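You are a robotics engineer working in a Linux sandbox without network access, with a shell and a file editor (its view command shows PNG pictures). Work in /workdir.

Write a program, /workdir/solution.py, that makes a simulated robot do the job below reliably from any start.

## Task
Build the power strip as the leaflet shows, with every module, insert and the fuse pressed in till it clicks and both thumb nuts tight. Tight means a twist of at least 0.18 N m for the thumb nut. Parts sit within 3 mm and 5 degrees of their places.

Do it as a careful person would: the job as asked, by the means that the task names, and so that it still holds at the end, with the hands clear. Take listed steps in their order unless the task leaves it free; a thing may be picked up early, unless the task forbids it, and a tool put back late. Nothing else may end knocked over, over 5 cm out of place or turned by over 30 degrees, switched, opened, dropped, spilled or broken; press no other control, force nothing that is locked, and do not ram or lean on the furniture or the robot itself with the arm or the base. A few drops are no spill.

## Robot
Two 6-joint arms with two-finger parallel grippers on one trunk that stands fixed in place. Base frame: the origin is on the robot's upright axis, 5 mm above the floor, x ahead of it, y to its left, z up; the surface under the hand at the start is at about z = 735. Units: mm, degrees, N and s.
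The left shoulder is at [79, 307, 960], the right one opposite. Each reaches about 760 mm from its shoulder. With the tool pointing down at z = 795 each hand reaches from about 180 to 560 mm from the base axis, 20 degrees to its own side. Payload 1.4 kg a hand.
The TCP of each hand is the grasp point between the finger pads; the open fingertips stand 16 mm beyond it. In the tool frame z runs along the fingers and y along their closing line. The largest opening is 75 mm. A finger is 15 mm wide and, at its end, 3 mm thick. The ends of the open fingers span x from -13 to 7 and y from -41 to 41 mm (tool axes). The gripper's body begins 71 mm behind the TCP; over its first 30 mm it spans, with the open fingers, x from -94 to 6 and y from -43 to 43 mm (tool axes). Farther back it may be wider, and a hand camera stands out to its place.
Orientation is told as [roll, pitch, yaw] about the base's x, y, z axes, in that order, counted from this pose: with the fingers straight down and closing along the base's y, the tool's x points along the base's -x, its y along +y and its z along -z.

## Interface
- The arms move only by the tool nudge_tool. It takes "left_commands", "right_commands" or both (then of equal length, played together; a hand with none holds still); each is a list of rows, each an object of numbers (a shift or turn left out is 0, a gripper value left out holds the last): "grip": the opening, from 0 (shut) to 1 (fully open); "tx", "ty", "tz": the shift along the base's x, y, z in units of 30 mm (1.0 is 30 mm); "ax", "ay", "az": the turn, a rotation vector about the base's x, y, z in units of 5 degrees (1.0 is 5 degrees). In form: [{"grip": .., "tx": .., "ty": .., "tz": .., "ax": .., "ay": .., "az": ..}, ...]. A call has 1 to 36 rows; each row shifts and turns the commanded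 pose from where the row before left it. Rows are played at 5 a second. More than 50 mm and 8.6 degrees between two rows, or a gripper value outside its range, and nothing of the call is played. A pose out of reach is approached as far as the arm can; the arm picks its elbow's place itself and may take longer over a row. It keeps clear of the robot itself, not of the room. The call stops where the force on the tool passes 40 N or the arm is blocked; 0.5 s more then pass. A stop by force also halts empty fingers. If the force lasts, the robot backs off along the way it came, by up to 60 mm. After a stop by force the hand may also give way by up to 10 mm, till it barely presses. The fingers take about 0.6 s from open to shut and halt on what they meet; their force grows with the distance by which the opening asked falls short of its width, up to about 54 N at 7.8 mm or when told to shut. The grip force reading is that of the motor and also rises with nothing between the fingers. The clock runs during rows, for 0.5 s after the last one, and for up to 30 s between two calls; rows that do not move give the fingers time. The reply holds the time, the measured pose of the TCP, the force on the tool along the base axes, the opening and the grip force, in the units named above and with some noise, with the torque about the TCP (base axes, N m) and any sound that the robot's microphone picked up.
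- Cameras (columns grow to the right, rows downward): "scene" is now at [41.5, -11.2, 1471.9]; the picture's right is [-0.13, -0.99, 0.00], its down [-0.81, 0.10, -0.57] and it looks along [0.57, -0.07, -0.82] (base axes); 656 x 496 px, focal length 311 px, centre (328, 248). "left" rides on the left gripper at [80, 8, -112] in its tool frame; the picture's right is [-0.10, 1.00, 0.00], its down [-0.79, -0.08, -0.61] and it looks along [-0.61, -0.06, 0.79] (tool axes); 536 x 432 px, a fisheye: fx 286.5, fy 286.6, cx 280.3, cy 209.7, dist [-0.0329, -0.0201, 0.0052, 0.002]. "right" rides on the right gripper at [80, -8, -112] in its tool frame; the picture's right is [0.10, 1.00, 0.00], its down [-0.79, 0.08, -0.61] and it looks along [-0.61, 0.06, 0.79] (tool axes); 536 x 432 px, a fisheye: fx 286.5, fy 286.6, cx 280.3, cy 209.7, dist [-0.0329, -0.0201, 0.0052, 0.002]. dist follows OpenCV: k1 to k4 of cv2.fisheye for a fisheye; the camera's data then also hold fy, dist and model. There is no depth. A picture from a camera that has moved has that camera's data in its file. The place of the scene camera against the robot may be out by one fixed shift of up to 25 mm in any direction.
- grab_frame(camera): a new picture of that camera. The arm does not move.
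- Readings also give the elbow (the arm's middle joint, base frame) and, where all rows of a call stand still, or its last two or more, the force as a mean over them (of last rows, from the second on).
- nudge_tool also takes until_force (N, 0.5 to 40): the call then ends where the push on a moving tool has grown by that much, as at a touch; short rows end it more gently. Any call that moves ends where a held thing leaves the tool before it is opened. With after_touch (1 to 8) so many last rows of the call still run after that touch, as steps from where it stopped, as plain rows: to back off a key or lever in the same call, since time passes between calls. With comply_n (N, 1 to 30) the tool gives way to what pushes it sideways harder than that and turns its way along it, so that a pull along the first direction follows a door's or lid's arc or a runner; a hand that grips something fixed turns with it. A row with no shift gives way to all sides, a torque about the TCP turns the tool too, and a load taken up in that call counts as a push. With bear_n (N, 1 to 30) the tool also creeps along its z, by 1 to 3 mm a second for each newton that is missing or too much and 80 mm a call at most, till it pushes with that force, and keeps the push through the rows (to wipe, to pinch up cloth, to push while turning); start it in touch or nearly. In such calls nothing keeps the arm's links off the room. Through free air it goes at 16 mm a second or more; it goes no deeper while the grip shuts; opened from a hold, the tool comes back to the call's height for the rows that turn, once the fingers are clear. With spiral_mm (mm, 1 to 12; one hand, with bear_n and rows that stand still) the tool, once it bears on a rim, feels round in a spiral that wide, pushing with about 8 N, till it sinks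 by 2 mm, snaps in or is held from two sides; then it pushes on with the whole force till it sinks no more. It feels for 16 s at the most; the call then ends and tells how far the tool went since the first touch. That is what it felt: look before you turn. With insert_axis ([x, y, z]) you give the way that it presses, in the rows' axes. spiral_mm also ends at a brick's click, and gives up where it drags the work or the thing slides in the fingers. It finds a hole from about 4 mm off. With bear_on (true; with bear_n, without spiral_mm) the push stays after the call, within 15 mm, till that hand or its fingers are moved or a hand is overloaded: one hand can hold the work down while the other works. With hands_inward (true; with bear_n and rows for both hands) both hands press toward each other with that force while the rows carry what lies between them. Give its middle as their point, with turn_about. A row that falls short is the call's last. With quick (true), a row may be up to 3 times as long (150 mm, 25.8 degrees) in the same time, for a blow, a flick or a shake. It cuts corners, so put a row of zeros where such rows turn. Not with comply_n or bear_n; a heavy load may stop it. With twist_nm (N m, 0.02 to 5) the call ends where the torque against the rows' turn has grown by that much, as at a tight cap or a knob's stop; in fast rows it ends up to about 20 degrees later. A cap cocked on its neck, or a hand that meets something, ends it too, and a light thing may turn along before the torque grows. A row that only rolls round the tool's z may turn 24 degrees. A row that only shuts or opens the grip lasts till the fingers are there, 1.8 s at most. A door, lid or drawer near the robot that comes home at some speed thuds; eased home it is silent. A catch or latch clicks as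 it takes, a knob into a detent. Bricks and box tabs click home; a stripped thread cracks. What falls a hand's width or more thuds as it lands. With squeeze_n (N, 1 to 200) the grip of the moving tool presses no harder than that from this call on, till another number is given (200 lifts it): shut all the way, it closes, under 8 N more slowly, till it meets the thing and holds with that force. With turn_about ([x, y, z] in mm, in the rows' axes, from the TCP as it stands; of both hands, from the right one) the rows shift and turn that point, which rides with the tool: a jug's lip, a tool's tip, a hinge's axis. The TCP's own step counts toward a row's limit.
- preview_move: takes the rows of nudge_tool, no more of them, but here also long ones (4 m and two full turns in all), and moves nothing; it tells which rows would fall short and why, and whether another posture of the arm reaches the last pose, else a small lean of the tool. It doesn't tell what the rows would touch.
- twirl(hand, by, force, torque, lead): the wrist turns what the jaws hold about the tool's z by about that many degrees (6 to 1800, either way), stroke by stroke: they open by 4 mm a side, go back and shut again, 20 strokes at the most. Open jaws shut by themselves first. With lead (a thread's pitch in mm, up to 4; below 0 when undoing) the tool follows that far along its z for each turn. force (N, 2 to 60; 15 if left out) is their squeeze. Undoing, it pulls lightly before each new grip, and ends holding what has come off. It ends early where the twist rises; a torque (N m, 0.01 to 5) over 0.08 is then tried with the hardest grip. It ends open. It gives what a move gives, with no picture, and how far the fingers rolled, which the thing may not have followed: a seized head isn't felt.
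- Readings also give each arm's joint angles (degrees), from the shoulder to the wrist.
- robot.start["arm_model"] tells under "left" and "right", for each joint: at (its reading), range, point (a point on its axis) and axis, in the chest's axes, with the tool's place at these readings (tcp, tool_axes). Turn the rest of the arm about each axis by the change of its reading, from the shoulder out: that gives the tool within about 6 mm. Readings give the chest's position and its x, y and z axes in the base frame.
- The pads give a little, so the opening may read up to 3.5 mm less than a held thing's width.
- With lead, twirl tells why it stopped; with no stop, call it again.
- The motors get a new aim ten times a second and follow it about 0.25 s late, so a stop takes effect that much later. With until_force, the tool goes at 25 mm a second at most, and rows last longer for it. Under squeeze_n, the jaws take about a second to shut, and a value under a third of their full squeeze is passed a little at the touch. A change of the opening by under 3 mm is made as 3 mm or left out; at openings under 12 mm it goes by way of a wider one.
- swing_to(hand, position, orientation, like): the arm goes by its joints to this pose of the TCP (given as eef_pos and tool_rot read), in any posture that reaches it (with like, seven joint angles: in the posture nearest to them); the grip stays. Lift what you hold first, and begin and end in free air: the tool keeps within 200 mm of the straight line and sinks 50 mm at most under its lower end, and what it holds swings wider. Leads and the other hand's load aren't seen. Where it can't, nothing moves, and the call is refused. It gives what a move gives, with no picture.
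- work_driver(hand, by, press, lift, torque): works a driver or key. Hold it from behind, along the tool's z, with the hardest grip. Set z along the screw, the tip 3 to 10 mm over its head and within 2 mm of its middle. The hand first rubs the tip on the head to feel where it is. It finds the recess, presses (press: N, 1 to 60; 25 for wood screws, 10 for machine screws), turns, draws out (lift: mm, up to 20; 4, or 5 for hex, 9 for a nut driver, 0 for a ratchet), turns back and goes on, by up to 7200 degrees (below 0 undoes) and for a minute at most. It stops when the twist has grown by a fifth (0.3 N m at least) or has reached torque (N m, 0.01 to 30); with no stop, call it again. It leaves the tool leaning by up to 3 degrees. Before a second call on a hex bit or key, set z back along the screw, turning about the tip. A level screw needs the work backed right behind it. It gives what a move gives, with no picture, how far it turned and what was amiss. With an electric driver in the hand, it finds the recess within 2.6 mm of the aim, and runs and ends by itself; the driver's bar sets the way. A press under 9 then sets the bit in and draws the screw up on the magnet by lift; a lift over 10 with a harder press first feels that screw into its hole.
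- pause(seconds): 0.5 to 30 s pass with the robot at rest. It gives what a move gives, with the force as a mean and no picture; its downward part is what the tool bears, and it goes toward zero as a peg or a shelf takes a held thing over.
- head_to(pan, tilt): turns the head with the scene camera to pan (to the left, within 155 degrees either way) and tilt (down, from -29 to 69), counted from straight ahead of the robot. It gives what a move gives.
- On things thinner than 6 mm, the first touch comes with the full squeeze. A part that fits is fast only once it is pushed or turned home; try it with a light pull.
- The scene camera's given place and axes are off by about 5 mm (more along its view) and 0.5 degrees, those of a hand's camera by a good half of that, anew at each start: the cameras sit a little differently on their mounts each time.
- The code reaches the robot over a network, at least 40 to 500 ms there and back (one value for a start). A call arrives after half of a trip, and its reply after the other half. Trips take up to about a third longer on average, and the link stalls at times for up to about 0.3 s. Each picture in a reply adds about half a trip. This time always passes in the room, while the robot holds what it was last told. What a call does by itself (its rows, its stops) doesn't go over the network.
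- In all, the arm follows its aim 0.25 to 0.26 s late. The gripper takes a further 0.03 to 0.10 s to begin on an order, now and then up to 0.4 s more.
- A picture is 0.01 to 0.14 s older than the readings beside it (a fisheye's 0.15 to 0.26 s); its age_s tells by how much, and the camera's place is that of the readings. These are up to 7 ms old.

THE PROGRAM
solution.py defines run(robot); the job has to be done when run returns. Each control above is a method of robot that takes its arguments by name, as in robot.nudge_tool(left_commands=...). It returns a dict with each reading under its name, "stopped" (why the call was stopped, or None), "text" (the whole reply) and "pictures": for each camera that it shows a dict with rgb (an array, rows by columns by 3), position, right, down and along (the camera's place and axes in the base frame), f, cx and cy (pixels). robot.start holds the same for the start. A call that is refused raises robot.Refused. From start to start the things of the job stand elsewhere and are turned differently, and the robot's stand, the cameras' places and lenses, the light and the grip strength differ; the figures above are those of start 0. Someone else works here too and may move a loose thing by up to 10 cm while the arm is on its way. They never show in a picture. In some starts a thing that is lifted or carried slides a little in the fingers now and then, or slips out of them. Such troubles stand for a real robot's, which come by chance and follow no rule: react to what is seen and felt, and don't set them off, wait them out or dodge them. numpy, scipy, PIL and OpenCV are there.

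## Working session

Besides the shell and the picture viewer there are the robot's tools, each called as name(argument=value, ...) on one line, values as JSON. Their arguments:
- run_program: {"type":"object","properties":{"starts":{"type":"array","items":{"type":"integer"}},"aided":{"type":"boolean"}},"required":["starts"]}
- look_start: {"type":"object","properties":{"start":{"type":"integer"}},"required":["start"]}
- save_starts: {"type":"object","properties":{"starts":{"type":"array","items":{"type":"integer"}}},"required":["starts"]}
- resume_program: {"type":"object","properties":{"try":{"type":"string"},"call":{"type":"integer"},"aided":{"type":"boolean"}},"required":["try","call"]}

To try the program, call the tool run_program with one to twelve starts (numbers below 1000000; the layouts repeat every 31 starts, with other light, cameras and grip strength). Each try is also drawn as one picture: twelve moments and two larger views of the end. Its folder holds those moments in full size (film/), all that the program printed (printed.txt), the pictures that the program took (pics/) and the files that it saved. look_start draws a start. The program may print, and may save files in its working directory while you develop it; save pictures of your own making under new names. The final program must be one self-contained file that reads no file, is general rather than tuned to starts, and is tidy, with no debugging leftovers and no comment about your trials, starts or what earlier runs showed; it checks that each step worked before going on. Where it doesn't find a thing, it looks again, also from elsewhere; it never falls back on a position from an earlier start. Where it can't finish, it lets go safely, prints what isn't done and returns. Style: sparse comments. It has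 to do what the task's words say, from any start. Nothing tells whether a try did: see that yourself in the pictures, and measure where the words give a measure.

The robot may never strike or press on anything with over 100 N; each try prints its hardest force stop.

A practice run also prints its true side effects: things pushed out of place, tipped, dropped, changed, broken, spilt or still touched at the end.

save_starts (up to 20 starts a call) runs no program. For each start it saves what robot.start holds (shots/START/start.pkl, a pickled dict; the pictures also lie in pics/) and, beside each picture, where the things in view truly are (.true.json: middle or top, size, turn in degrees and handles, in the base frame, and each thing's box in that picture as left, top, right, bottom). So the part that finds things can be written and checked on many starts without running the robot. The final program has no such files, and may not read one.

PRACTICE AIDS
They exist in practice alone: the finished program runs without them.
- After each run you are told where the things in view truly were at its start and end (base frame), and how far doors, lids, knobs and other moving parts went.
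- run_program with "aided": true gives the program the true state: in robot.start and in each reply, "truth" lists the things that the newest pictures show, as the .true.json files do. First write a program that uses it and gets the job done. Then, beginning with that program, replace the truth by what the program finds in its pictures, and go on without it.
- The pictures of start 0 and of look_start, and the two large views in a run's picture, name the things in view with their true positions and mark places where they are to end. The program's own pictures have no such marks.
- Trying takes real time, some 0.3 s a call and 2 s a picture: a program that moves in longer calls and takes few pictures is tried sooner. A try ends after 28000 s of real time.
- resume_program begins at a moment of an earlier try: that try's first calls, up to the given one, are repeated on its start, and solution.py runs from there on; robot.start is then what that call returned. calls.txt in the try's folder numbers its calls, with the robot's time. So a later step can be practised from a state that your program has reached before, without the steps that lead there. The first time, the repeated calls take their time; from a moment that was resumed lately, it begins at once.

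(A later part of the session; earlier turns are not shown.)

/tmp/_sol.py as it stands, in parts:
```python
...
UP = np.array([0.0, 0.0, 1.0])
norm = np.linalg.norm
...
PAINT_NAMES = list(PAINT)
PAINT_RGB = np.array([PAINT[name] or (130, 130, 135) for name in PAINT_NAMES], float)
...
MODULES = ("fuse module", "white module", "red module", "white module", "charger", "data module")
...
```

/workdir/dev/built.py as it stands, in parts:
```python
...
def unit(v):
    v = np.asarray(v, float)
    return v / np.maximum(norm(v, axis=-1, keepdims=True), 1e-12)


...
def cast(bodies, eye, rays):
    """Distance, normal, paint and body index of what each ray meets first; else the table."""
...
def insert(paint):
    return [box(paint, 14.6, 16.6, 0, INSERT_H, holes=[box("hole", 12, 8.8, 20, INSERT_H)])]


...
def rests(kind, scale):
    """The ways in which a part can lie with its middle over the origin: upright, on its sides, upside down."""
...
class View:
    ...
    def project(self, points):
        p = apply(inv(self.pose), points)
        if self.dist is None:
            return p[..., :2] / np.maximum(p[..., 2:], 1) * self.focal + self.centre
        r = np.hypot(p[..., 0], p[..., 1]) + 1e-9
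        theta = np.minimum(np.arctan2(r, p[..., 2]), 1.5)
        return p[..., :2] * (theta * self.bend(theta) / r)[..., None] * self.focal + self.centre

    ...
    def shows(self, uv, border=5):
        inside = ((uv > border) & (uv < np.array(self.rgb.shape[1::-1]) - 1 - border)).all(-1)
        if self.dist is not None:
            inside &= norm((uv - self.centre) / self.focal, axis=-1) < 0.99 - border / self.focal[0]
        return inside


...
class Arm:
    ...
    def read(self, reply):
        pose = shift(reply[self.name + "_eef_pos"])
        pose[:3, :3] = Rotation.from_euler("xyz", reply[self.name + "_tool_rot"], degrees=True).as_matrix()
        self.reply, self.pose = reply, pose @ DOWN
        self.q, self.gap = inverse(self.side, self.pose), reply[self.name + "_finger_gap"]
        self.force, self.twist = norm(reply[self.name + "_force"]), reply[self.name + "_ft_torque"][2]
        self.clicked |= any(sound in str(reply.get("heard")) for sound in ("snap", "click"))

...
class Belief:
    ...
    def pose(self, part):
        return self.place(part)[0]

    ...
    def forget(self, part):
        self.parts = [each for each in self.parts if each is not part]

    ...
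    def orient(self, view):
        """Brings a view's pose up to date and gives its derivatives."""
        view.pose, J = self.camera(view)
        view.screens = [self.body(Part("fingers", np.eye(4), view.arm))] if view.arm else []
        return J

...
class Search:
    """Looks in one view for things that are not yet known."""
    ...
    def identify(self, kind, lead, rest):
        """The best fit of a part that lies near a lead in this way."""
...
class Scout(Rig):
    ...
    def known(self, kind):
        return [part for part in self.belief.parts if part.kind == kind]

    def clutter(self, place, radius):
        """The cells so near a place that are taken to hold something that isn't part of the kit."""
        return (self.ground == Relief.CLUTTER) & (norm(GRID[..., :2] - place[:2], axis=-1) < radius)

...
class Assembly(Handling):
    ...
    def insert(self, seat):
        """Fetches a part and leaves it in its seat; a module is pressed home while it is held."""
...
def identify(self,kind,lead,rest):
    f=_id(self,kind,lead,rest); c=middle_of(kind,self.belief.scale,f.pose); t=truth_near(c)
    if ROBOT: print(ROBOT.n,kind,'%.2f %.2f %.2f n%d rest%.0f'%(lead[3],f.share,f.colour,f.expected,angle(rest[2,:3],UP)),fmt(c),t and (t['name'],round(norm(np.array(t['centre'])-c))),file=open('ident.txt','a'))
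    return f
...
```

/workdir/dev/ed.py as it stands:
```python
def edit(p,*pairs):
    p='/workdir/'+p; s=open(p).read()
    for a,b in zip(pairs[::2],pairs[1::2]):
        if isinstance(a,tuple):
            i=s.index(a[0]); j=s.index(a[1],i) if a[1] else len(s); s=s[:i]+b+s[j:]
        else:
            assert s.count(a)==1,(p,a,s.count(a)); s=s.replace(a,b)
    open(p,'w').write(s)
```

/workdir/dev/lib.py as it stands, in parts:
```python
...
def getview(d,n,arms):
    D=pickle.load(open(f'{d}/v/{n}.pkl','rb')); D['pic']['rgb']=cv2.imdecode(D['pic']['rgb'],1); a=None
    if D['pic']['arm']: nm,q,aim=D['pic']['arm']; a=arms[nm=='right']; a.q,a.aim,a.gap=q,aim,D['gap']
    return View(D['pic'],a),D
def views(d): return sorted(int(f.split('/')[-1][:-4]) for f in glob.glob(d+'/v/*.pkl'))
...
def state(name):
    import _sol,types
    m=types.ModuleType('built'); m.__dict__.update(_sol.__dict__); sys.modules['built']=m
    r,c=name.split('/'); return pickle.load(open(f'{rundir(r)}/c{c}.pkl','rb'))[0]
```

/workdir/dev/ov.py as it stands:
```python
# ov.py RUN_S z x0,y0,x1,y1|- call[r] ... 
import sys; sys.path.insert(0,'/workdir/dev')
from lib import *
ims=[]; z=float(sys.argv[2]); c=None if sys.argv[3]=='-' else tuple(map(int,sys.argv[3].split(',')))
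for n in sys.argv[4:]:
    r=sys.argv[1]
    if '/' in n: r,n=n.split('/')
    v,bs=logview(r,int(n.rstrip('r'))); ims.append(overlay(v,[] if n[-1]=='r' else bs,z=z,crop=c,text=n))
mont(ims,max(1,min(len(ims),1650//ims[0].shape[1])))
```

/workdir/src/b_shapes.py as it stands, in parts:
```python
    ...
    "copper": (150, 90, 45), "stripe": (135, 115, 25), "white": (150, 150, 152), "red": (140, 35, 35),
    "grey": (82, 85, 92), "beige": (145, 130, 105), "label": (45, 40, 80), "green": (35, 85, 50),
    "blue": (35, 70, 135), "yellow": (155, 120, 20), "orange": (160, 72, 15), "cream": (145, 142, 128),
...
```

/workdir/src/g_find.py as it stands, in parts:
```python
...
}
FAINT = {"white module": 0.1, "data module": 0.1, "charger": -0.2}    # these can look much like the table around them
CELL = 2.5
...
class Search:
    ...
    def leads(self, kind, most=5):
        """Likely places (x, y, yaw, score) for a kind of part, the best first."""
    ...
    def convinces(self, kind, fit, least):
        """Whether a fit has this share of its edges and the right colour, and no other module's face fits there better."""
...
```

```bash
cd /workdir; export OMP_NUM_THREADS=1; python dev/ov.py 44_44 1.5 - 58r 118r 116r; cat src/f_belief.py
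```

```text
# ---------------------------------------------------------------- what is known, as one Kalman filter

# What sets an arm's true joint angles apart from its readings, each with its usual value and deviation.
FLAWS = {
    "zeros": (0, [2, 0.5, 0.5, 3.5, 2.2, 2]),
    "base": ([0, 0, 0, 0, -0.7, 0], [4, 3, 3.5, 0.3, 0.25, 0.5]),
    "cap": (8.6, [0.6]),    # the most by which the base's flaw shows in a joint
    "flex": ([0.04, 0.035, 0.03, 0.32, 0.45, 0.45], [0.02, 0.015, 0.015, 0.1, 0.12, 0.15]),     # degrees per N m
    "play": ([0.17, 0.09, 0.09, 0.08, 0.12, 0.04], [0.03] * 6),
    "drift": (0, [0.45, 0.45, 0.45, 0.08, 0.08, 0.08]),
    "mount": (0, [2.5, 2.5, 2.5, 0.3, 0.3, 0.3]),
}
OFFSETTING = np.zeros((6, 6))   # the base's flaw tends to make up for the zeros
OFFSETTING[[0, 2, 1, 5, 5], [3, 3, 4, 4, 0]] = 3.6, -1, 1.3, 0.3, -1
SLIDE = np.array([2, 0.1, 2, 0.3, 4, 0.3])     # the ways in which a part can move between the fingers
LYING = np.array([3, 3, 0.02, 0.02, 0.02, 3])  # and on the table


@dataclass(eq=False)
class Part:
    kind: str
    local: np.ndarray = None    # pose on its carrier
    carrier: object = None      # an arm, another part, or None for the table
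    slots: slice = None
    unsure: bool = False        # it may lie the other way round


class Belief:
    """Estimates the arms' flaws, the cameras' mounts, the table's height, the kit's scale and the parts' poses."""

    def __init__(self, start, arms):
        self.x, self.P, self.parts = np.zeros(0), np.zeros((0, 0)), []
        self.slots = {"table": self.add([10], 738), "scale": self.add([0.05], 1), "scene": self.add([14] * 3 + [0.5] * 3)}
        self.mounts, self.postures = {}, {arm: arm.q for arm in arms}
        for arm in arms:
            self.mounts[arm] = inv(arm.pose) @ View.given_pose(start["pictures"][arm.name])
            self.slots[arm] = {name: self.add(sigmas, usual) for name, (usual, sigmas) in FLAWS.items()}

    def add(self, sigmas, values=0):
        first = len(self.x)
        self.x = np.r_[self.x, np.zeros(len(sigmas)) + values]
        self.P = block_diag(self.P, np.diag(np.square(sigmas)))
        return slice(first, len(self.x))

    @property
    def table(self):
        return self.x[self.slots["table"]][0]

    @property
    def scale(self):
        return self.x[self.slots["scale"]][0]

    def error(self, arm, q, ahead=0):
        """How far the true joint angles lie from readings, with the aims so far ahead; and the terms that make it up."""
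        zeros, base, cap, flex, play = (self.x[slots] for slots in list(self.slots[arm].values())[:5])
        load = weight(arm.side, q) - SPRING * ahead
        slack = np.tanh(load / 0.15)
        J = jacobian(arm.side, q, np.zeros(3))
        J[..., :3, :] += np.radians(np.cross(J[..., 3:, :], (shoulder(arm.side) - frames(arm.side, q)[-1][..., :3, 3])[..., None], axis=-2))
        gain = np.linalg.inv(J)
        bend = gain @ (base + OFFSETTING @ zeros)
        share = np.minimum(1, cap / np.abs(bend).max(-1, keepdims=True))
        return zeros + share * bend + flex * load + play * slack, (gain, bend, share, load, slack)

    def tool(self, arm, q=None, ahead=0):
        """A tool's true pose and its derivatives by the state: now, or at other readings."""
        q, ahead = (arm.q, arm.aim - arm.q) if q is None else (q, ahead)
        error, (gain, bend, share, load, slack) = self.error(arm, q, ahead)
        j = np.abs(bend).argmax()
        capped = (share < 1) * bend[:, None] / bend[j]
        gain = share * (gain - capped * gain[j])
        slots, J, joints = self.slots[arm], np.zeros((6, len(self.x))), jacobian(arm.side, q + error, np.zeros(3))
        for name, slope in zip(FLAWS, (np.eye(6) + gain @ OFFSETTING, gain, capped * np.sign(bend[j]), np.diag(load), np.diag(slack))):
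            J[:, slots[name]] = joints @ slope
        J[:, slots["drift"]] = np.eye(6)
        return moved(frames(arm.side, q + error)[-1], self.x[slots["drift"]]), J

    def joints(self, arm, goal, ahead=0):
        """The readings at which the tool truly has this pose."""
        return self.readings(arm, inverse(arm.side, moved(goal, -self.x[self.slots[arm]["drift"]])), ahead)

    def readings(self, arm, true, ahead=0, rounds=6):
        q = true
        for _ in range(rounds):
            q = true - self.error(arm, np.clip(q, LOWEST, HIGHEST), ahead)[0]
        return q

    def camera(self, view):
        if view.arm is None:
            J = np.zeros((6, len(self.x)))
            J[:, self.slots["scene"]] = np.eye(6)
            return moved(view.given, self.x[self.slots["scene"]]), J
        (tool, J), slots = self.tool(view.arm), self.slots[view.arm]["mount"]
        pose = tool @ moved(self.mounts[view.arm], self.x[slots])
        J = carried(J, tool[:3, 3], pose[:3, 3])
        J[:, slots] = np.kron(np.eye(2), tool[:3, :3])
        return pose, J

    def base(self, carrier):
        """A carrier's pose, its derivatives, and along which axes places on it grow with the kit's scale."""
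        if isinstance(carrier, Arm):
            return *self.tool(carrier), np.zeros(3)
        if carrier is not None:
            return *self.place(carrier), np.ones(3)
        J = np.zeros((6, len(self.x)))
        J[2, self.slots["table"]] = 1
        return shift(0, 0, self.table), J, UP

    def place(self, part):
        base, J, grows = self.base(part.carrier)
        reach = part.local[:3, 3] * grows
        pose = base @ shift(reach * (self.scale - 1)) @ part.local
        J = carried(J, base[:3, 3], pose[:3, 3])
        J[:3, self.slots["scale"]] += (base[:3, :3] @ reach)[:, None]
        if part.slots:
            J[:, part.slots] = np.kron(np.eye(2), base[:3, :3])
        return pose, J

    def pose(self, part):
        return self.place(part)[0]

    def body(self, part):
        solids = finger_solids(part.carrier.gap) if part.kind == "fingers" else SHAPES[part.kind]
        return Body(solids, self.pose(part), 1.0 if part.kind in UNSCALED else self.scale)

    def bodies(self, *without):
        return [self.body(part) for part in self.parts if part not in without]

    def assembly(self, part):
        """A part's body with all that it carries, and the bodies of everything else."""
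        body, riders = self.body(part), [each for each in self.parts if each.carrier is part]
        body.riders = [self.body(each) for each in riders]
        return body, self.bodies(part, *riders)

    def put(self, part, carrier, pose, sigmas):
        """Starts a part's estimate afresh at a pose in the room; the doubts are along the carrier's axes."""
        if part.slots is None:
            part.slots = self.add(sigmas)
        if part not in self.parts:
            self.parts.append(part)
        base, _, grows = self.base(carrier)
        part.carrier, part.local = carrier, inv(base) @ pose
        part.local[:3, 3] /= 1 + grows * (self.scale - 1)
        self.P[part.slots], self.P[:, part.slots] = 0, 0
        self.P[part.slots, part.slots] = np.diag(np.square(sigmas))

    def forget(self, part):
        self.parts = [each for each in self.parts if each is not part]

    def age(self, arm):
        """What the arm's model leaves unexplained changes as the arm moves on, most of all when it is stretched."""
        slots, kept = self.slots[arm]["drift"], np.exp(-np.sqrt(np.abs(arm.q - self.postures[arm]).max() / 60))
        gain, bend = self.error(arm, arm.q)[1][:2]
        stretch = np.clip((np.abs(bend) + 5 * norm(gain[:, :3], axis=1)).max() / FLAWS["cap"][0] - 0.8, 0, 1)
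        self.x[slots] *= kept
        self.P[slots] *= kept
        self.P[:, slots] *= kept
        self.P[slots, slots] += np.diag(FLAWS["drift"][1] + stretch * np.array([5, 5, 1.5, 0, 0, 0.4])) ** 2 * (1 - kept ** 2)
        self.postures[arm] = arm.q

    def orient(self, view):
        """Brings a view's pose up to date and gives its derivatives."""
        view.pose, J = self.camera(view)
        view.screens = [self.body(Part("fingers", np.eye(4), view.arm))] if view.arm else []
        return J

    def expect(self, view, part):
        """The derivatives of where a part seems to be in a view."""
        Jc, (pose, J) = self.orient(view), self.place(part)
        H = J - carried(Jc, view.eye, pose[:3, 3])
        if part.kind == "fingers":
            view.screens = []
        if part.kind not in UNSCALED:
            H[:3, self.slots["scale"]] -= (pose[:3, 3] - view.eye)[:, None] / self.scale
        return H

    def measure(self, view, part, least, doubts=()):
        """Fits a part where it is expected and, if this share of its edges is there, learns from the fit.

        Unless it fits well, the doubts are added, and stay if they make it fit clearly better."""
        H, (body, others), best = self.expect(view, part), self.assembly(part), None
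        ray = np.r_[body.pose[:3, 3] - view.eye, 0, 0, 0] * 0.3 / np.ptp(body.bounds(), axis=0).max()    # sizes are a little off
        for factor, handicap in ((0, 0), (1, 0.05), (4, 0.08)):
            P = self.P.copy()
            for slots, sigmas in doubts:
                P[slots, slots] += np.diag(sigmas) ** 2 * factor ** 2
            S = H @ P @ H.T + np.diag([0.05] * 3 + [0.02] * 3) ** 2 + np.outer(ray, ray)
            fit = locate(view, body, S, others)
            step = offset(body.pose, fit.pose)
            score = fit.share - handicap - (step @ np.linalg.solve(S, step) > 40)
            if not best or score > best[0]:
                best = score, fit, P, S, step
            if score > least + 0.1 or not doubts or fit.expected < (150 if part.kind == "channel" else 15):
                break
        score, fit, P, S, step = best
        fit.good = score >= least
        if fit.good:
            link = P @ H.T
            self.x += link @ np.linalg.solve(S, step)
            P -= link @ np.linalg.solve(np.eye(6) + fit.info @ S, fit.info) @ link.T
            self.P = (P + P.T) / 2
            for each in self.parts:
                each.local, self.x[each.slots] = moved(each.local, self.x[each.slots]), 0
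        return fit

    def anchor(self, view, channel, least=0.66):
        """Learns from the channel, even if it has been shoved or the arm is far off. Each part on it blurs the fit."""
        doubts = [(self.slots[view.arm][name], factor * np.array(FLAWS[name][1]))
                  for name, factor in (("zeros", 0.05), ("base", 0.12), ("drift", 4))]
        least -= 0.01 * sum(part.carrier is channel for part in self.parts)
        return self.measure(view, channel, least, [*doubts, (channel.slots, [2, 2, 0, 0, 0, 0.7])])

    def verify(self, view, part):
        """Learns from a part, even if it has slid a little."""
        lying = [(part.slots, LYING), (self.slots[view.arm]["drift"], [0.7, 0.7, 1.5, 0, 0, 0])]
        return self.measure(view, part, 0.62, {view.arm: [(part.slots, SLIDE)], None: lying}.get(part.carrier, ()))

    def review(self, view, part):
        """Lays a part on the table another way round if it then fits better; gives by how much the best way wins."""
        self.orient(view)
        (body, others), prior = self.assembly(part), stiffness([3, 3, 1, 0.3, 0.3, 2])
        fits = [refine(view, body.at(resting(part.kind, self.scale, pose, self.table)), prior, others, (4, 2))
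                for pose in lookalikes(part.kind, self.scale, body.pose, part.unsure)]
        *_, second, best = sorted([Fit(None, 99), *fits], key=lambda fit: fit.merit)
        if best.merit > fits[0].merit + 2 + 0.03 * min(best.expected, 120) and best.share > 0.6:
            self.put(part, None, resting(part.kind, self.scale, best.pose, self.table), LYING)
            self.measure(view, part, 0.6)
        return best.merit - second.merit
```

View /tmp/a.png

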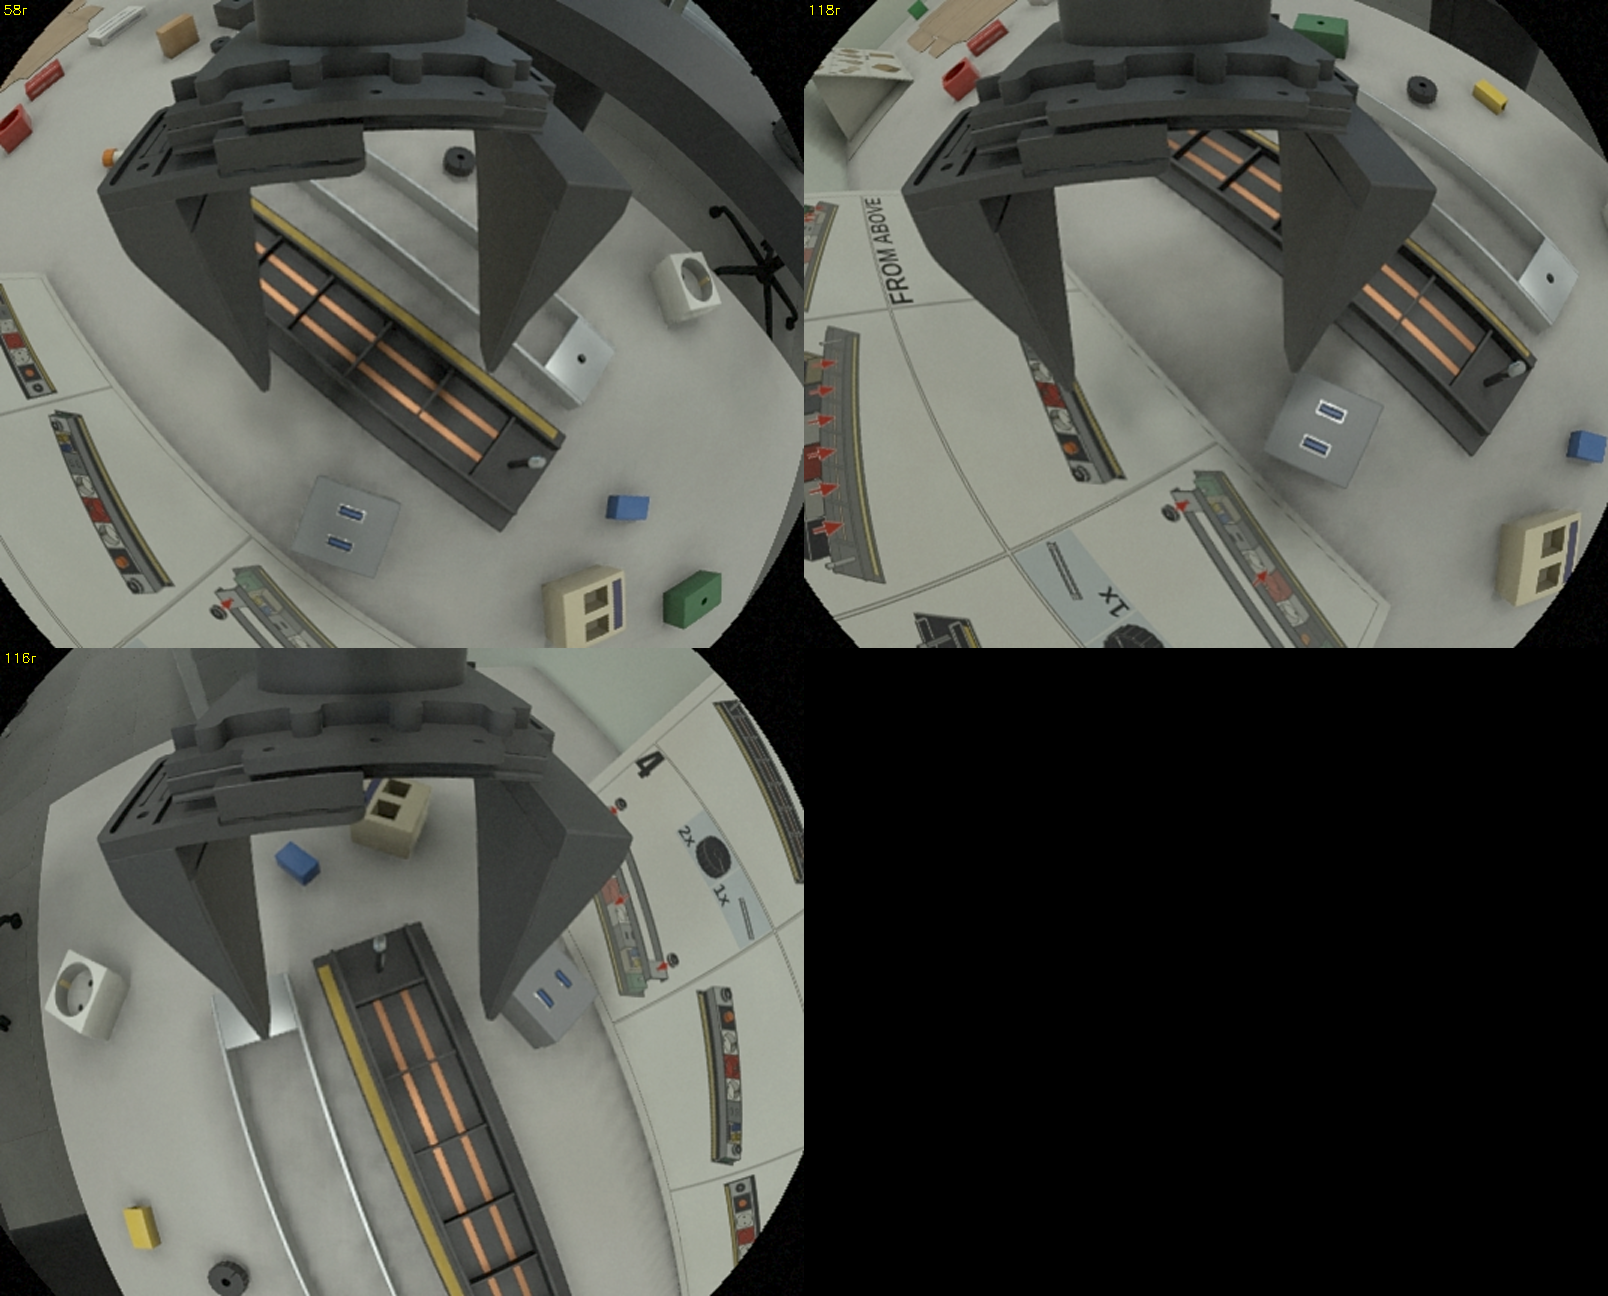

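```bash
cd /workdir; cat dev/idn.py dev/cc.py dev/ld2.py; cat dev/harness.py; cat dev/drop.py
```

```text
import sys,re,glob
T={};F={}
for f in [f for a in sys.argv[1:] for f in glob.glob(f'/workdir/runs/{int(a):03d}_*/ident.txt')]:
    for l in open(f):
        m=re.match(r"(\d+) ([a-z ]+) (\S+) (\S+) (\S+) n(\d+) rest(\d+) \[.*\] \('(.*)', (\d+)",l)
        if not m: continue
        k=m[2]; ok=int(m[9])<14 and ({'white module':'mains','red module':'mains'}.get(k,k.replace('blue','data').replace('yellow','data')) in m[8]) and (k!='fuse' or 'carrier' in m[8]) and (int(m[7])>45)==(k=='fuse' or 'insert' in k)
        (T if ok else F).setdefault(k,[]).append((float(m[4]),float(m[5]),f.split('start')[1].split('/')[0]+'@'+m[1]+('' if ok else ' r'+m[7]+' '+m[8][:9])))
for k in T:
    print(k,'| true worst',sorted(T[k])[:3],'| false best',sorted([x for x in F.get(k,[]) if x[1]>.15 and x[0]>.6])[::-1][:3])
# check_channel offline: displace the belief, see if the scene view brings it back
import sys; sys.path.insert(0,'/workdir/dev')
from lib import *
import re,copy
rng=np.random.default_rng(int(sys.argv[1]))
for a in sys.argv[2:]:
    r,c,n=a.split('/'); out=[]
    for k in range(6):
        job=state(f'{r}/{c}'); B=job.belief; v,D=getview(rundir(r),int(n),job.arms); job.overview=lambda pan=0:Search(B,v)
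        P=B.pose(job.channel); d=turn(2,rng.uniform(0,360))[:3,0]*rng.uniform(15,100); y=rng.uniform(-30,30)
        B.put(job.channel,None,shift(d)@P@turn(2,y),[.3,.3,.02,.02,.02,.1]); t=time.time(); job.check_channel(); e=offset(P,B.pose(job.channel))
        out.append('%.0f/%.0f>%.0f/%.0f'%(norm(d),y,norm(e[:3]),e[5]))
    print(a,*out,'%.0fs'%(time.time()-t),flush=True)
# ld2.py kind RUN/call ... : picture, likeness, plain
import sys; sys.path.insert(0,'/workdir/dev')
from lib import *
import re
rows=[[],[]]
for a in sys.argv[1:]:
    r,n,k=a.split('/'); d=rundir(r); c=re.search(r'CHECKPOINT (\d+) survey',open(d+'/log.txt').read()); job=state(f'{r}/{c[1]}'); B=job.belief
    v,D=getview(d,int(n),job.arms); S=Search(B,v); k=[x for x in KIT if x.startswith(k)][-1]
    im=v.rgb.astype('uint8').copy()
    for p in job.known(k): cv2.circle(im,tuple(v.project(middle_of(k,B.scale,B.pose(p))[None])[0].astype(int)),40,(255,0,0))
    rows[0].append(cv2.resize(im,None,fx=.5,fy=.5,interpolation=cv2.INTER_AREA)); rows[1].append(cv2.resize((np.dstack([S.likeness(k),S.likeness(k),S.plain])*255).astype('uint8'),None,fx=.5,fy=.5,interpolation=cv2.INTER_AREA))
mont(rows[0]+rows[1],len(rows[0]))
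# ======================= dev harness
import pickle, time, traceback, os, sys
np.set_printoptions(precision=2,suppress=True,linewidth=200)
KIND={'module channel':'channel','strip cover':'cover','charger module':'charger','thumb nut':'nut','fuse carrier':'fuse'}
LOGF=None; VIEWS=[]; TRUTH=[]
def fmt(x):
    if isinstance(x,(np.ndarray,list,tuple)): return '['+' '.join(fmt(v) for v in x)+']'
    if isinstance(x,(float,np.floating)): return '%.1f'%x
    if isinstance(x,Part): return x.kind
    if isinstance(x,Arm): return x.name
    return str(x)
def log(*a):
    global LOGF
    LOGF=LOGF or open('log.txt','w'); print(*map(fmt,a),file=LOGF,flush=True)
class Proxy:
    def __init__(s,r,n=0): s.r=r; s.n=n; s.start=r.start; s.Refused=r.Refused; s.c=s.t=s.cs=0
    def __getattr__(s,k):
        def f(**kw):
            if time.time()-T0>LIMIT: raise RuntimeError('time limit')
            s.n+=1; c=time.process_time()-s.c; out=getattr(s.r,k)(**kw); s.c=time.process_time()
            rows=len(kw.get('left_commands',kw.get('right_commands',[]))); dt=out.get('t',s.t)-s.t; s.cs+=c
            if 't' in out:
                if s.t and dt-s.cs>rows/5+3.5: log('   !call',s.n,'slow',dt,'rows',rows,'cpu',s.cs)
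                s.t=out['t']; s.cs=0
            if out.get('truth'): TRUTH[:]=out['truth']
            x={k:v for k,v in out.items() if v and not k.startswith(('left_','right_','chest','head','left joints','right joints')) and k not in('t','text','truth','pictures','stops so far') and not k.startswith('stopped in')}
            if x: log('   !call',s.n,k,x)
            return out
        return f
def flush_view():
    if VIEWS:
        pickle.dump(MOVES,open('moves.pkl','wb'))
        n,pic,view,ms,gap=VIEWS.pop(); os.makedirs('v',exist_ok=True)
        pickle.dump(dict(pic={**pic,'rgb':cv2.imencode('.png',np.asarray(pic['rgb']))[1]},ms=ms,gap=gap),open(f'v/{n}.pkl','wb'))
_measure=Belief.measure
def measure(self,view,part,*a,**k):
    self.orient(view); P0=inv(view.pose)@self.pose(part); f=_measure(self,view,part,*a,**k)
    if f.expected and VIEWS and VIEWS[0][2] is view:
        self.orient(view); VIEWS[0][3].append((part.kind,self.pose(part),self.scale,view.pose,view.arm and self.tool(view.arm)[0],[(p.kind,self.pose(p)) for p in self.parts if p is not part]))
        log('     see',VIEWS[0][0],part.kind,'%.2f'%f.share,int(f.count),fmt(offset(P0,inv(view.pose)@self.pose(part))[:3]),'' if f.good else 'BAD')
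    return f
Belief.measure=measure
_vinit=View.__init__
def vinit(self,picture,arm=None):
    _vinit(self,picture,arm)
    if ROBOT: flush_view(); VIEWS.append((ROBOT.n,{**picture,"arm":arm and (arm.name,arm.q,arm.aim)},self,[],arm and arm.gap))
View.__init__=vinit; ROBOT=None
def traced(cls,name,before=None,after=None):
    if not hasattr(cls,name): return
    f=getattr(cls,name)
    def g(self,*a,**k):
        n=ROBOT.n if ROBOT else 0
        if before and ROBOT: log(ROBOT.n,name,*before(self,*a,**k))
        out=f(self,*a,**k)
        if after and ROBOT: log('  ',ROBOT.n,name,f'({ROBOT.n-n})',*after(self,out,*a,**k))
        return out
    setattr(cls,name,g)
_play=Arm.play; MOVES=[]
def play(self,*a,**k):
    q0=self.q; _play(self,*a,**k); MOVES.append((ROBOT.n,self.side,sys._getframe(2).f_code.co_name if sys._getframe(1).f_code.co_name=='follow' else sys._getframe(1).f_code.co_name,q0,self.q,self.aim,self.reply[self.name+'_force'],self.reply[self.name+'_ft_torque'],self.gap))
Arm.play=play
def lean(T): return angle(-T[:3,2],UP)*np.sign(-T[2,0] or 1)
traced(Rig,'settle',after=lambda s,o,arm,tool,tol,frame=np.eye(4),*a,**k:[offset(tool@frame,s.tool(arm)@frame)])
traced(Handling,'take',before=lambda s,p,m:[p,m.arm,'at',s.belief.pose(p)[:3,3],'w',m.width,'lean',lean(s.belief.pose(p)@m.grasp),'->',lean(m.target@m.grasp),m.target[:3,3],'final' if m.final else 'stage',m.cost],
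   after=lambda s,o,p,m:['gap',m.arm.gap,'inhand',offset(np.eye(4),p.local@m.grasp)])
def truth_near(p):
    if TRUTH: t=min(TRUTH,key=lambda t:norm(np.array(t['centre'])-p)); return {k:v for k,v in t.items() if k!='size'}
def checkpoint(job,name):
    job.robot=None; pickle.dump(MOVES,open('moves.pkl','wb'))
    for a in job.arms: a.robot=None; a.reply={k:v for k,v in a.reply.items() if k not in('pictures','truth')}
    pickle.dump((job,ROBOT.n),open(f'c{ROBOT.n}.pkl','wb')); log('== CHECKPOINT',ROBOT.n,name,'%.0fs'%(time.time()-T0),'cpu %.0f'%time.process_time()); job.robot=ROBOT
    for a in job.arms: a.robot=ROBOT
def begin(robot,cls,state=None):
    global ROBOT,T0
    ROBOT=Proxy(robot); T0=time.time()
    if not state: pickle.dump({**robot.start,'pictures':{k:{**p,'rgb':None} for k,p in robot.start['pictures'].items()}},open('start.pkl','wb')); return cls(ROBOT)
    state=[s for s in state.split(',') if s.split('/')[0].split('_')[1]==os.getcwd().split('_')[-1]] or [state]
    job,ROBOT.n=pickle.load(open(f'/workdir/runs/{state[0]}.pkl','rb')); job.robot=ROBOT; job.__class__=cls
    for a in job.arms: a.robot=ROBOT
    return job
def rel(job,part,goal): return offset(np.eye(4),inv(goal)@job.belief.pose(part))
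traced(Assembly,'lower',after=lambda s,o,seat,p,g,d:[rel(s,p,s.home(seat,g))[:3]])
traced(Assembly,'press',after=lambda s,o,p,g,f,*y:['F%.0f'%f,rel(s,p,g)[:3]])
traced(Assembly,'wring',after=lambda s,o,seat,arm,p:[o,'idle',np.median(seat.twists or 0)*100,'now',arm.twist*100,'turns',seat.turns])
traced(Assembly,'spin',after=lambda s,o,seat,arm,p:[round(arm.twist*100)])
traced(Assembly,'stroke',after=lambda s,o,seat:[o[0],len(o[1])*7.5,lean(o[1][0])])
traced(Handling,'fingertips',after=lambda s,o,*a:[float(o[0]),o[1],lean(o[2])])
traced(Handling,'recover',before=lambda s:[])
traced(Scout,'seek',before=lambda s,k,a:[k])
def tr(job,p):
    c=middle_of(p.kind,job.belief.scale,job.belief.pose(p)); t=truth_near(c)
    return [t['name'],np.array(t['centre'])-c,t['tilt']] if t else []
traced(Assembly,'admit',after=lambda s,o,seat:[rel(s,seat.part,s.home(seat,s.belief.pose(seat.part)))[2],*tr(s,seat.part)[1:]])
traced(Assembly,'gauge',after=lambda s,o,*a:[float(o)])
_id=Search.identify
def identify(self,kind,lead,rest):
    f=_id(self,kind,lead,rest); c=middle_of(kind,self.belief.scale,f.pose); t=truth_near(c)
    if ROBOT: print(ROBOT.n,kind,'%.2f %.2f %.2f n%d rest%.0f'%(lead[3],f.share,f.colour,f.expected,angle(rest[2,:3],UP)),fmt(c),t and (t['name'],round(norm(np.array(t['centre'])-c))),file=open('ident.txt','a'))
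    return f
Search.identify=identify
_tinit=Trouble.__init__
def tinit(self,*a): _tinit(self,*a); log('TROUBLE',ROBOT.n,*a)
Trouble.__init__=tinit
def survey(job):
    job.survey(); B=job.belief; log('survey table',B.table,'scale',B.scale*1000,'missing',[k for k,n in KIT.items() if len(job.known(k))<n]); job.overview()
    for p in B.parts[2:]:
        t=tr(job,p)
        if t and (norm(t[1])>12 or p.kind.split()[-1][:4] not in t[0]): log('  ??',p,B.pose(p)[:3,3],*t)
    checkpoint(job,'survey')
def whole(robot,state=None,upto=15):
    job=begin(robot,Assembly,state)
    try:
        if not state: survey(job)
        for seat in job.seats[:upto]:
            if not seat.done: job.persist(job.install,seat,ATTEMPTS); checkpoint(job,seat.kind)
        if upto>14: job.persist(job.tighten,job.seats[-2],ATTEMPTS)
    except Exception: log(traceback.format_exc())
    global LIMIT; LIMIT+=600
    try: checkpoint(job,'end'); job.withdraw()
    except Exception: log(traceback.format_exc())
    flush_view(); log('END',ROBOT.n,'%.0fs'%(time.time()-T0),'undone',[s.kind for s in job.seats[:upto] if not s.done])
ATTEMPTS=7; LIMIT=5000
def drop(job,kind,spot,rng):
    B=job.belief; part=[p for p in job.known(kind) if not p.carrier][0]
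    goals=[(shift(*spot[:2],B.table+75)@turn(2,y),0) for y in rng.uniform(0,30)+np.arange(0,360,30)]
    part,target=job.fetch(kind,goals,0); arm=part.carrier
    job.travel(arm,raised(target,rng.uniform(0,30))@inv(part.local),rest=1); arm.play(gap=75,rest=4)
    job.fallen.add(kind); job.lose(part); return part
def collect(robot):
    job=begin(robot,Assembly); survey(job); B=job.belief; rng=np.random.default_rng(int(os.getcwd().split('start')[-1])); out=[]
    kinds=list(rng.permutation(["fuse module","white module","red module","charger","data module","end block"]))[:3]+[rng.choice(['fuse','blue insert','nut'])]
    hosts=[(job.channel,-120),(job.channel,110),(job.known('cover')[0],rng.uniform(-150,150)),(job.channel,0)]
    for kind,(host,x) in zip(kinds,hosts):
        try:
            drop(job,str(kind),apply(B.pose(host),[x,rng.uniform(-45,45),0]),rng); job.recover(); checkpoint(job,'drop '+kind); c=ROBOT.n; t=job.traces[kind]; tried=[]; ns=[]
            for k in range(3):
                v=job.peer([np.r_[t[:2],B.table+25]],230,tried); B.anchor(v,job.channel); ns.append(ROBOT.n)
                out.append((kind,c,ROBOT.n,t,pickle.dumps((B.x,B.P,[p.local for p in B.parts])),list(TRUTH))); pickle.dump(out,open('drops.pkl','wb'))
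        except Trouble: job.recover()
    flush_view()
def run(robot): collect(robot)
```

```bash
cd /workdir; export OMP_NUM_THREADS=1; cat > dev/ch.py <<'E'
# ch.py kind part-of-runs : fit of a kind at its true place in all survey views, for paint variants
import sys; sys.path.insert(0,'/workdir/dev')
from lib import *
import re,_sol
rng=np.random.default_rng(0); kind='charger'
runs=sorted(glob.glob('/workdir/runs/039_*')+glob.glob('/workdir/runs/040_*')+glob.glob('/workdir/runs/044_*'))[int(sys.argv[1])::2]
V=[(82,85,92),(100,104,112),(112,116,124)]
for d in runs:
    c=re.search(r'CHECKPOINT (\d+) survey',open(d+'/log.txt').read())
    if not c: continue
    r=d.split('/')[-1].replace('start','')
    try: job=state(f'{r}/{c[1]}')
    except Exception as e: print(r,e); continue
    B=job.belief
    if job.known(kind): p=job.known(kind)[0]; pos=B.pose(p)[:3,3]; B.forget(p)
    elif r=='044_44': pos=np.array([579,146,B.table])
    else: continue
    out=[]
    for n in views(d):
        if n>int(c[1]): break
        v,D=getview(d,n,job.arms)
        if not v.arm: continue
        B.orient(v); m=pos+18*UP
        if norm(m-v.eye)>380 or not v.shows(v.project(m[None]),25)[0] or cast(v.screens,v.eye,unit(m+18*UP-v.eye)[None])[3][0]>=0: continue
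        S=Search(B,v); o=[]; lead=np.r_[pos[:2]+rng.normal(0,4,2),0,0]
        for g in V:
            _sol.PAINT_RGB[PAINT_NAMES.index('grey')]=g
            f=S.identify(kind,lead,rests(kind,B.scale)[0]); o.append('%.2f%s'%(f.share,'!' if norm(f.pose[:2,3]-pos[:2])>8 else ''))
        out.append(f'{n}:'+'/'.join(o)+' c%.1f'%f.colour)
        if len(out)>3: break
    print(r,*out,sep='  ',flush=True)
E
python dev/ch.py 0 > /tmp/c0 & python dev/ch.py 1 > /tmp/c1; wait; cat /tmp/c0 /tmp/c1
```

```text
039_31  57:0.93/0.91/0.96 c-0.0  67:0.54/0.59/0.83 c0.3
039_34  15:1.00/1.00/1.00 c0.4  54:0.94/0.99/0.99 c0.4  81:0.82/0.82/0.74 c0.5
039_37  9:0.78/0.66/0.56 c-0.1  27:0.61/0.61/0.55 c-0.1  38:0.41/0.51/0.44 c0.0  46:0.67/0.47/0.38 c0.0
040_64  60:0.82/0.92/0.96 c-0.1  62:0.82/0.79/0.89 c0.2  106:0.47/0.64/0.88 c-0.2
040_72  17:0.71/0.96/0.96 c0.0  55:0.78/0.90/0.90 c0.1  83:0.76/0.89/0.89 c0.0
040_74  12:0.97/1.00/1.00 c0.2  16:0.80/0.76/0.86 c0.4  22:0.95/0.96/0.98 c0.5  54:0.61/0.84/0.84 c-0.2
040_76  20:0.99/0.98/0.99 c0.7  22:0.94/0.91/0.91 c0.7  51:0.80/0.96/0.96 c-0.1  53:0.89/0.86/0.91 c0.4
040_78  15:0.97/0.98/0.98 c0.6  51:0.78/0.83/0.78 c0.4  55:0.85/0.88/0.78 c0.4  57:0.83/0.87/0.91 c0.1
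040_81  12:0.88/0.87/0.91 c0.2  14:0.96/0.96/0.96 c0.3  16:0.99/0.99/1.00 c0.4  18:0.93/0.95/0.94 c0.2
044_33  64:0.60/0.84/0.84 c-0.3  66:0.77/0.76/0.84 c0.6
044_37  15:0.96/0.96/0.96 c0.7  18:0.93/0.95/0.95 c0.7  50:0.86/0.91/0.92 c0.6  60:0.99/0.98/0.97 c0.2
044_44  9:0.78/0.85/0.92 c0.0  13:0.80/0.90/0.86 c0.4  15:0.64/0.92/0.92 c-0.1  17:0.79/0.86/0.86 c0.2
039_35  47:1.00/1.00/1.00 c0.9
039_38  19:0.84/0.93/0.92 c-0.0  21:0.98/0.97/0.97 c0.6  54:0.93/0.93/0.94 c0.6  68:0.84/0.85/0.89 c0.3
040_70  53:0.79/0.90/0.99 c0.3  55:0.70/0.87/0.87 c0.6  81:0.81/0.93/0.93 c0.7  98:0.82/0.98/0.97 c0.5
040_73  52:0.99/0.99/0.99 c0.6  54:0.94/0.92/0.91 c0.8  85:0.71/0.72/0.82 c0.6
040_75  13:0.82/0.85/0.84 c0.6  15:0.77/0.97/0.96 c0.2  17:0.68/0.66/0.81 c0.2  19:0.88/0.96/0.95 c0.8
040_77  52:0.66/0.71/0.89 c0.4  62:0.96/0.94/0.93 c0.7
040_79  54:0.83/0.85/0.85 c0.6  70:0.91/0.91/0.94 c0.6
040_82  16:0.52/0.52/0.61 c-0.0  52:0.89/0.95/0.95 c0.4
044_36  26:0.78/0.77/0.82 c0.2  69:0.96/0.96/0.94 c0.2
044_43  11:1.00/1.00/1.00 c0.5  15:0.86/0.83/0.86 c0.4  21:0.97/0.91/0.98 c0.6  51:0.79/0.73/0.85 c-0.0
044_46  58:0.72/0.91/0.91 c0.2  60:0.89/0.90/0.88 c0.4  65:0.81/0.74/0.91 c0.4
```

```bash
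cd /workdir; export OMP_NUM_THREADS=1; python - <<'E'
import sys; sys.path.insert(0,'dev')
from ed import edit
edit('src/b_shapes.py','"grey": (82, 85, 92)','"grey": (112, 116, 124)')
edit('src/g_find.py','"charger": -0.2}','"charger": -0.35}')
E
cat > dev/ch2.py <<'E'
# false positives: all modules forgotten; look for a kind at all leads in survey views
import sys; sys.path.insert(0,'/workdir/dev')
from lib import *
import re,_sol
kind='charger'
runs=sorted(glob.glob('/workdir/runs/040_*')+glob.glob('/workdir/runs/044_*'))[int(sys.argv[1])::2]
for d in runs:
    c=re.search(r'CHECKPOINT (\d+) survey',open(d+'/log.txt').read())
    r=d.split('/')[-1].replace('start','')
    job=state(f'{r}/{c[1]}'); B=job.belief
    pos=B.pose(job.known(kind)[0])[:3,3] if job.known(kind) else np.array([579,146,B.table])
    what=[(p.kind,B.pose(p)[:3,3]) for p in B.parts]
    for p in list(B.parts):
        if p.kind in MODULES: B.forget(p)
    out=[]
    for n in [n for n in views(d) if 44<n<int(c[1])][:8]:
        v,D=getview(d,n,job.arms)
        if not v.arm: continue
        S=Search(B,v)
        for lead in S.leads(kind,3):
            if norm(np.r_[lead[:2],B.table]-v.eye)>400 or norm(lead[:2]-pos[:2])<45: continue
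            for i,rest in enumerate(rests(kind,B.scale)[:2]):
                if i and job.clutter(lead,12).sum()>30: continue
                f=S.identify(kind,lead,rest)
                if f.share>.72:
                    k,p=min(what,key=lambda w:norm(w[1][:2]-f.pose[:2,3]))
                    out.append('%d:%s%.2f c%.1f %s %s'%(n,'side'*i,f.share,f.colour,k if norm(p[:2]-f.pose[:2,3])<40 else '?','YES'*bool(S.convinces(kind,f,.77))))
    print(r,*out,sep=' | ',flush=True)
E
timeout 560 python dev/ch2.py 0 > /tmp/c0 & timeout 560 python dev/ch2.py 1 > /tmp/c1; wait; cat /tmp/c0 /tmp/c1
```

```text
040_64 | 50:side0.98 c0.5 fuse module YES | 62:side0.75 c0.0 white module 
040_72 | 46:side0.75 c0.4 data module  | 49:side0.96 c0.6 fuse module YES | 49:0.73 c0.1 white module  | 55:0.75 c0.4 data module 
040_74 | 48:side0.79 c0.5 fuse module YES | 48:0.76 c-0.2 red module  | 68:0.95 c0.1 data module  | 68:side0.73 c0.6 data module 
040_76 | 47:side0.95 c0.7 fuse module YES | 53:0.74 c0.3 data module  | 57:side0.79 c-0.2 red module YES
040_78 | 57:0.77 c0.4 data module  | 57:side0.72 c0.5 data module  | 61:side0.78 c0.0 white module YES
040_81 | 50:side0.81 c0.3 white module YES
044_33 | 50:side0.75 c0.7 fuse module  | 54:side0.87 c-0.1 white module YES | 64:0.82 c-0.2 white module 
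044_37 | 46:side0.80 c0.5 fuse module YES
044_44 | 52:side0.88 c0.7 fuse module YES | 54:side0.78 c-0.1 red module YES | 68:side0.73 c0.0 data module 
040_70 | 59:side0.73 c0.7 ? 
040_73 | 68:side0.80 c0.6 fuse module YES
040_75 | 46:0.79 c0.4 white module  | 53:0.82 c0.6 white module  | 55:side0.77 c0.5 white module  | 57:side0.83 c-0.1 red module YES | 61:side0.76 c0.1 data module 
040_77 | 68:side0.74 c-0.5 ? 
040_79 | 48:side0.73 c0.2 fuse module  | 52:side0.74 c0.4 white module  | 56:side0.76 c0.1 red module  | 70:side0.84 c0.4 white module YES
040_82 | 64:side0.97 c0.2 white module YES | 64:0.75 c-0.1 red module  | 68:side0.83 c-0.2 white module YES
044_36 | 59:side0.81 c0.6 fuse module YES | 63:side0.73 c0.3 fuse module 
044_43 | 47:side0.74 c0.6 fuse module  | 55:0.74 c0.2 red module  | 59:0.95 c0.1 data module  | 59:side0.72 c0.5 data module  | 67:0.78 c-0.0 red module 
044_46 | 50:side0.85 c0.5 fuse module  | 53:side0.74 c0.7 fuse module  | 58:0.72 c0.0 data module 
```

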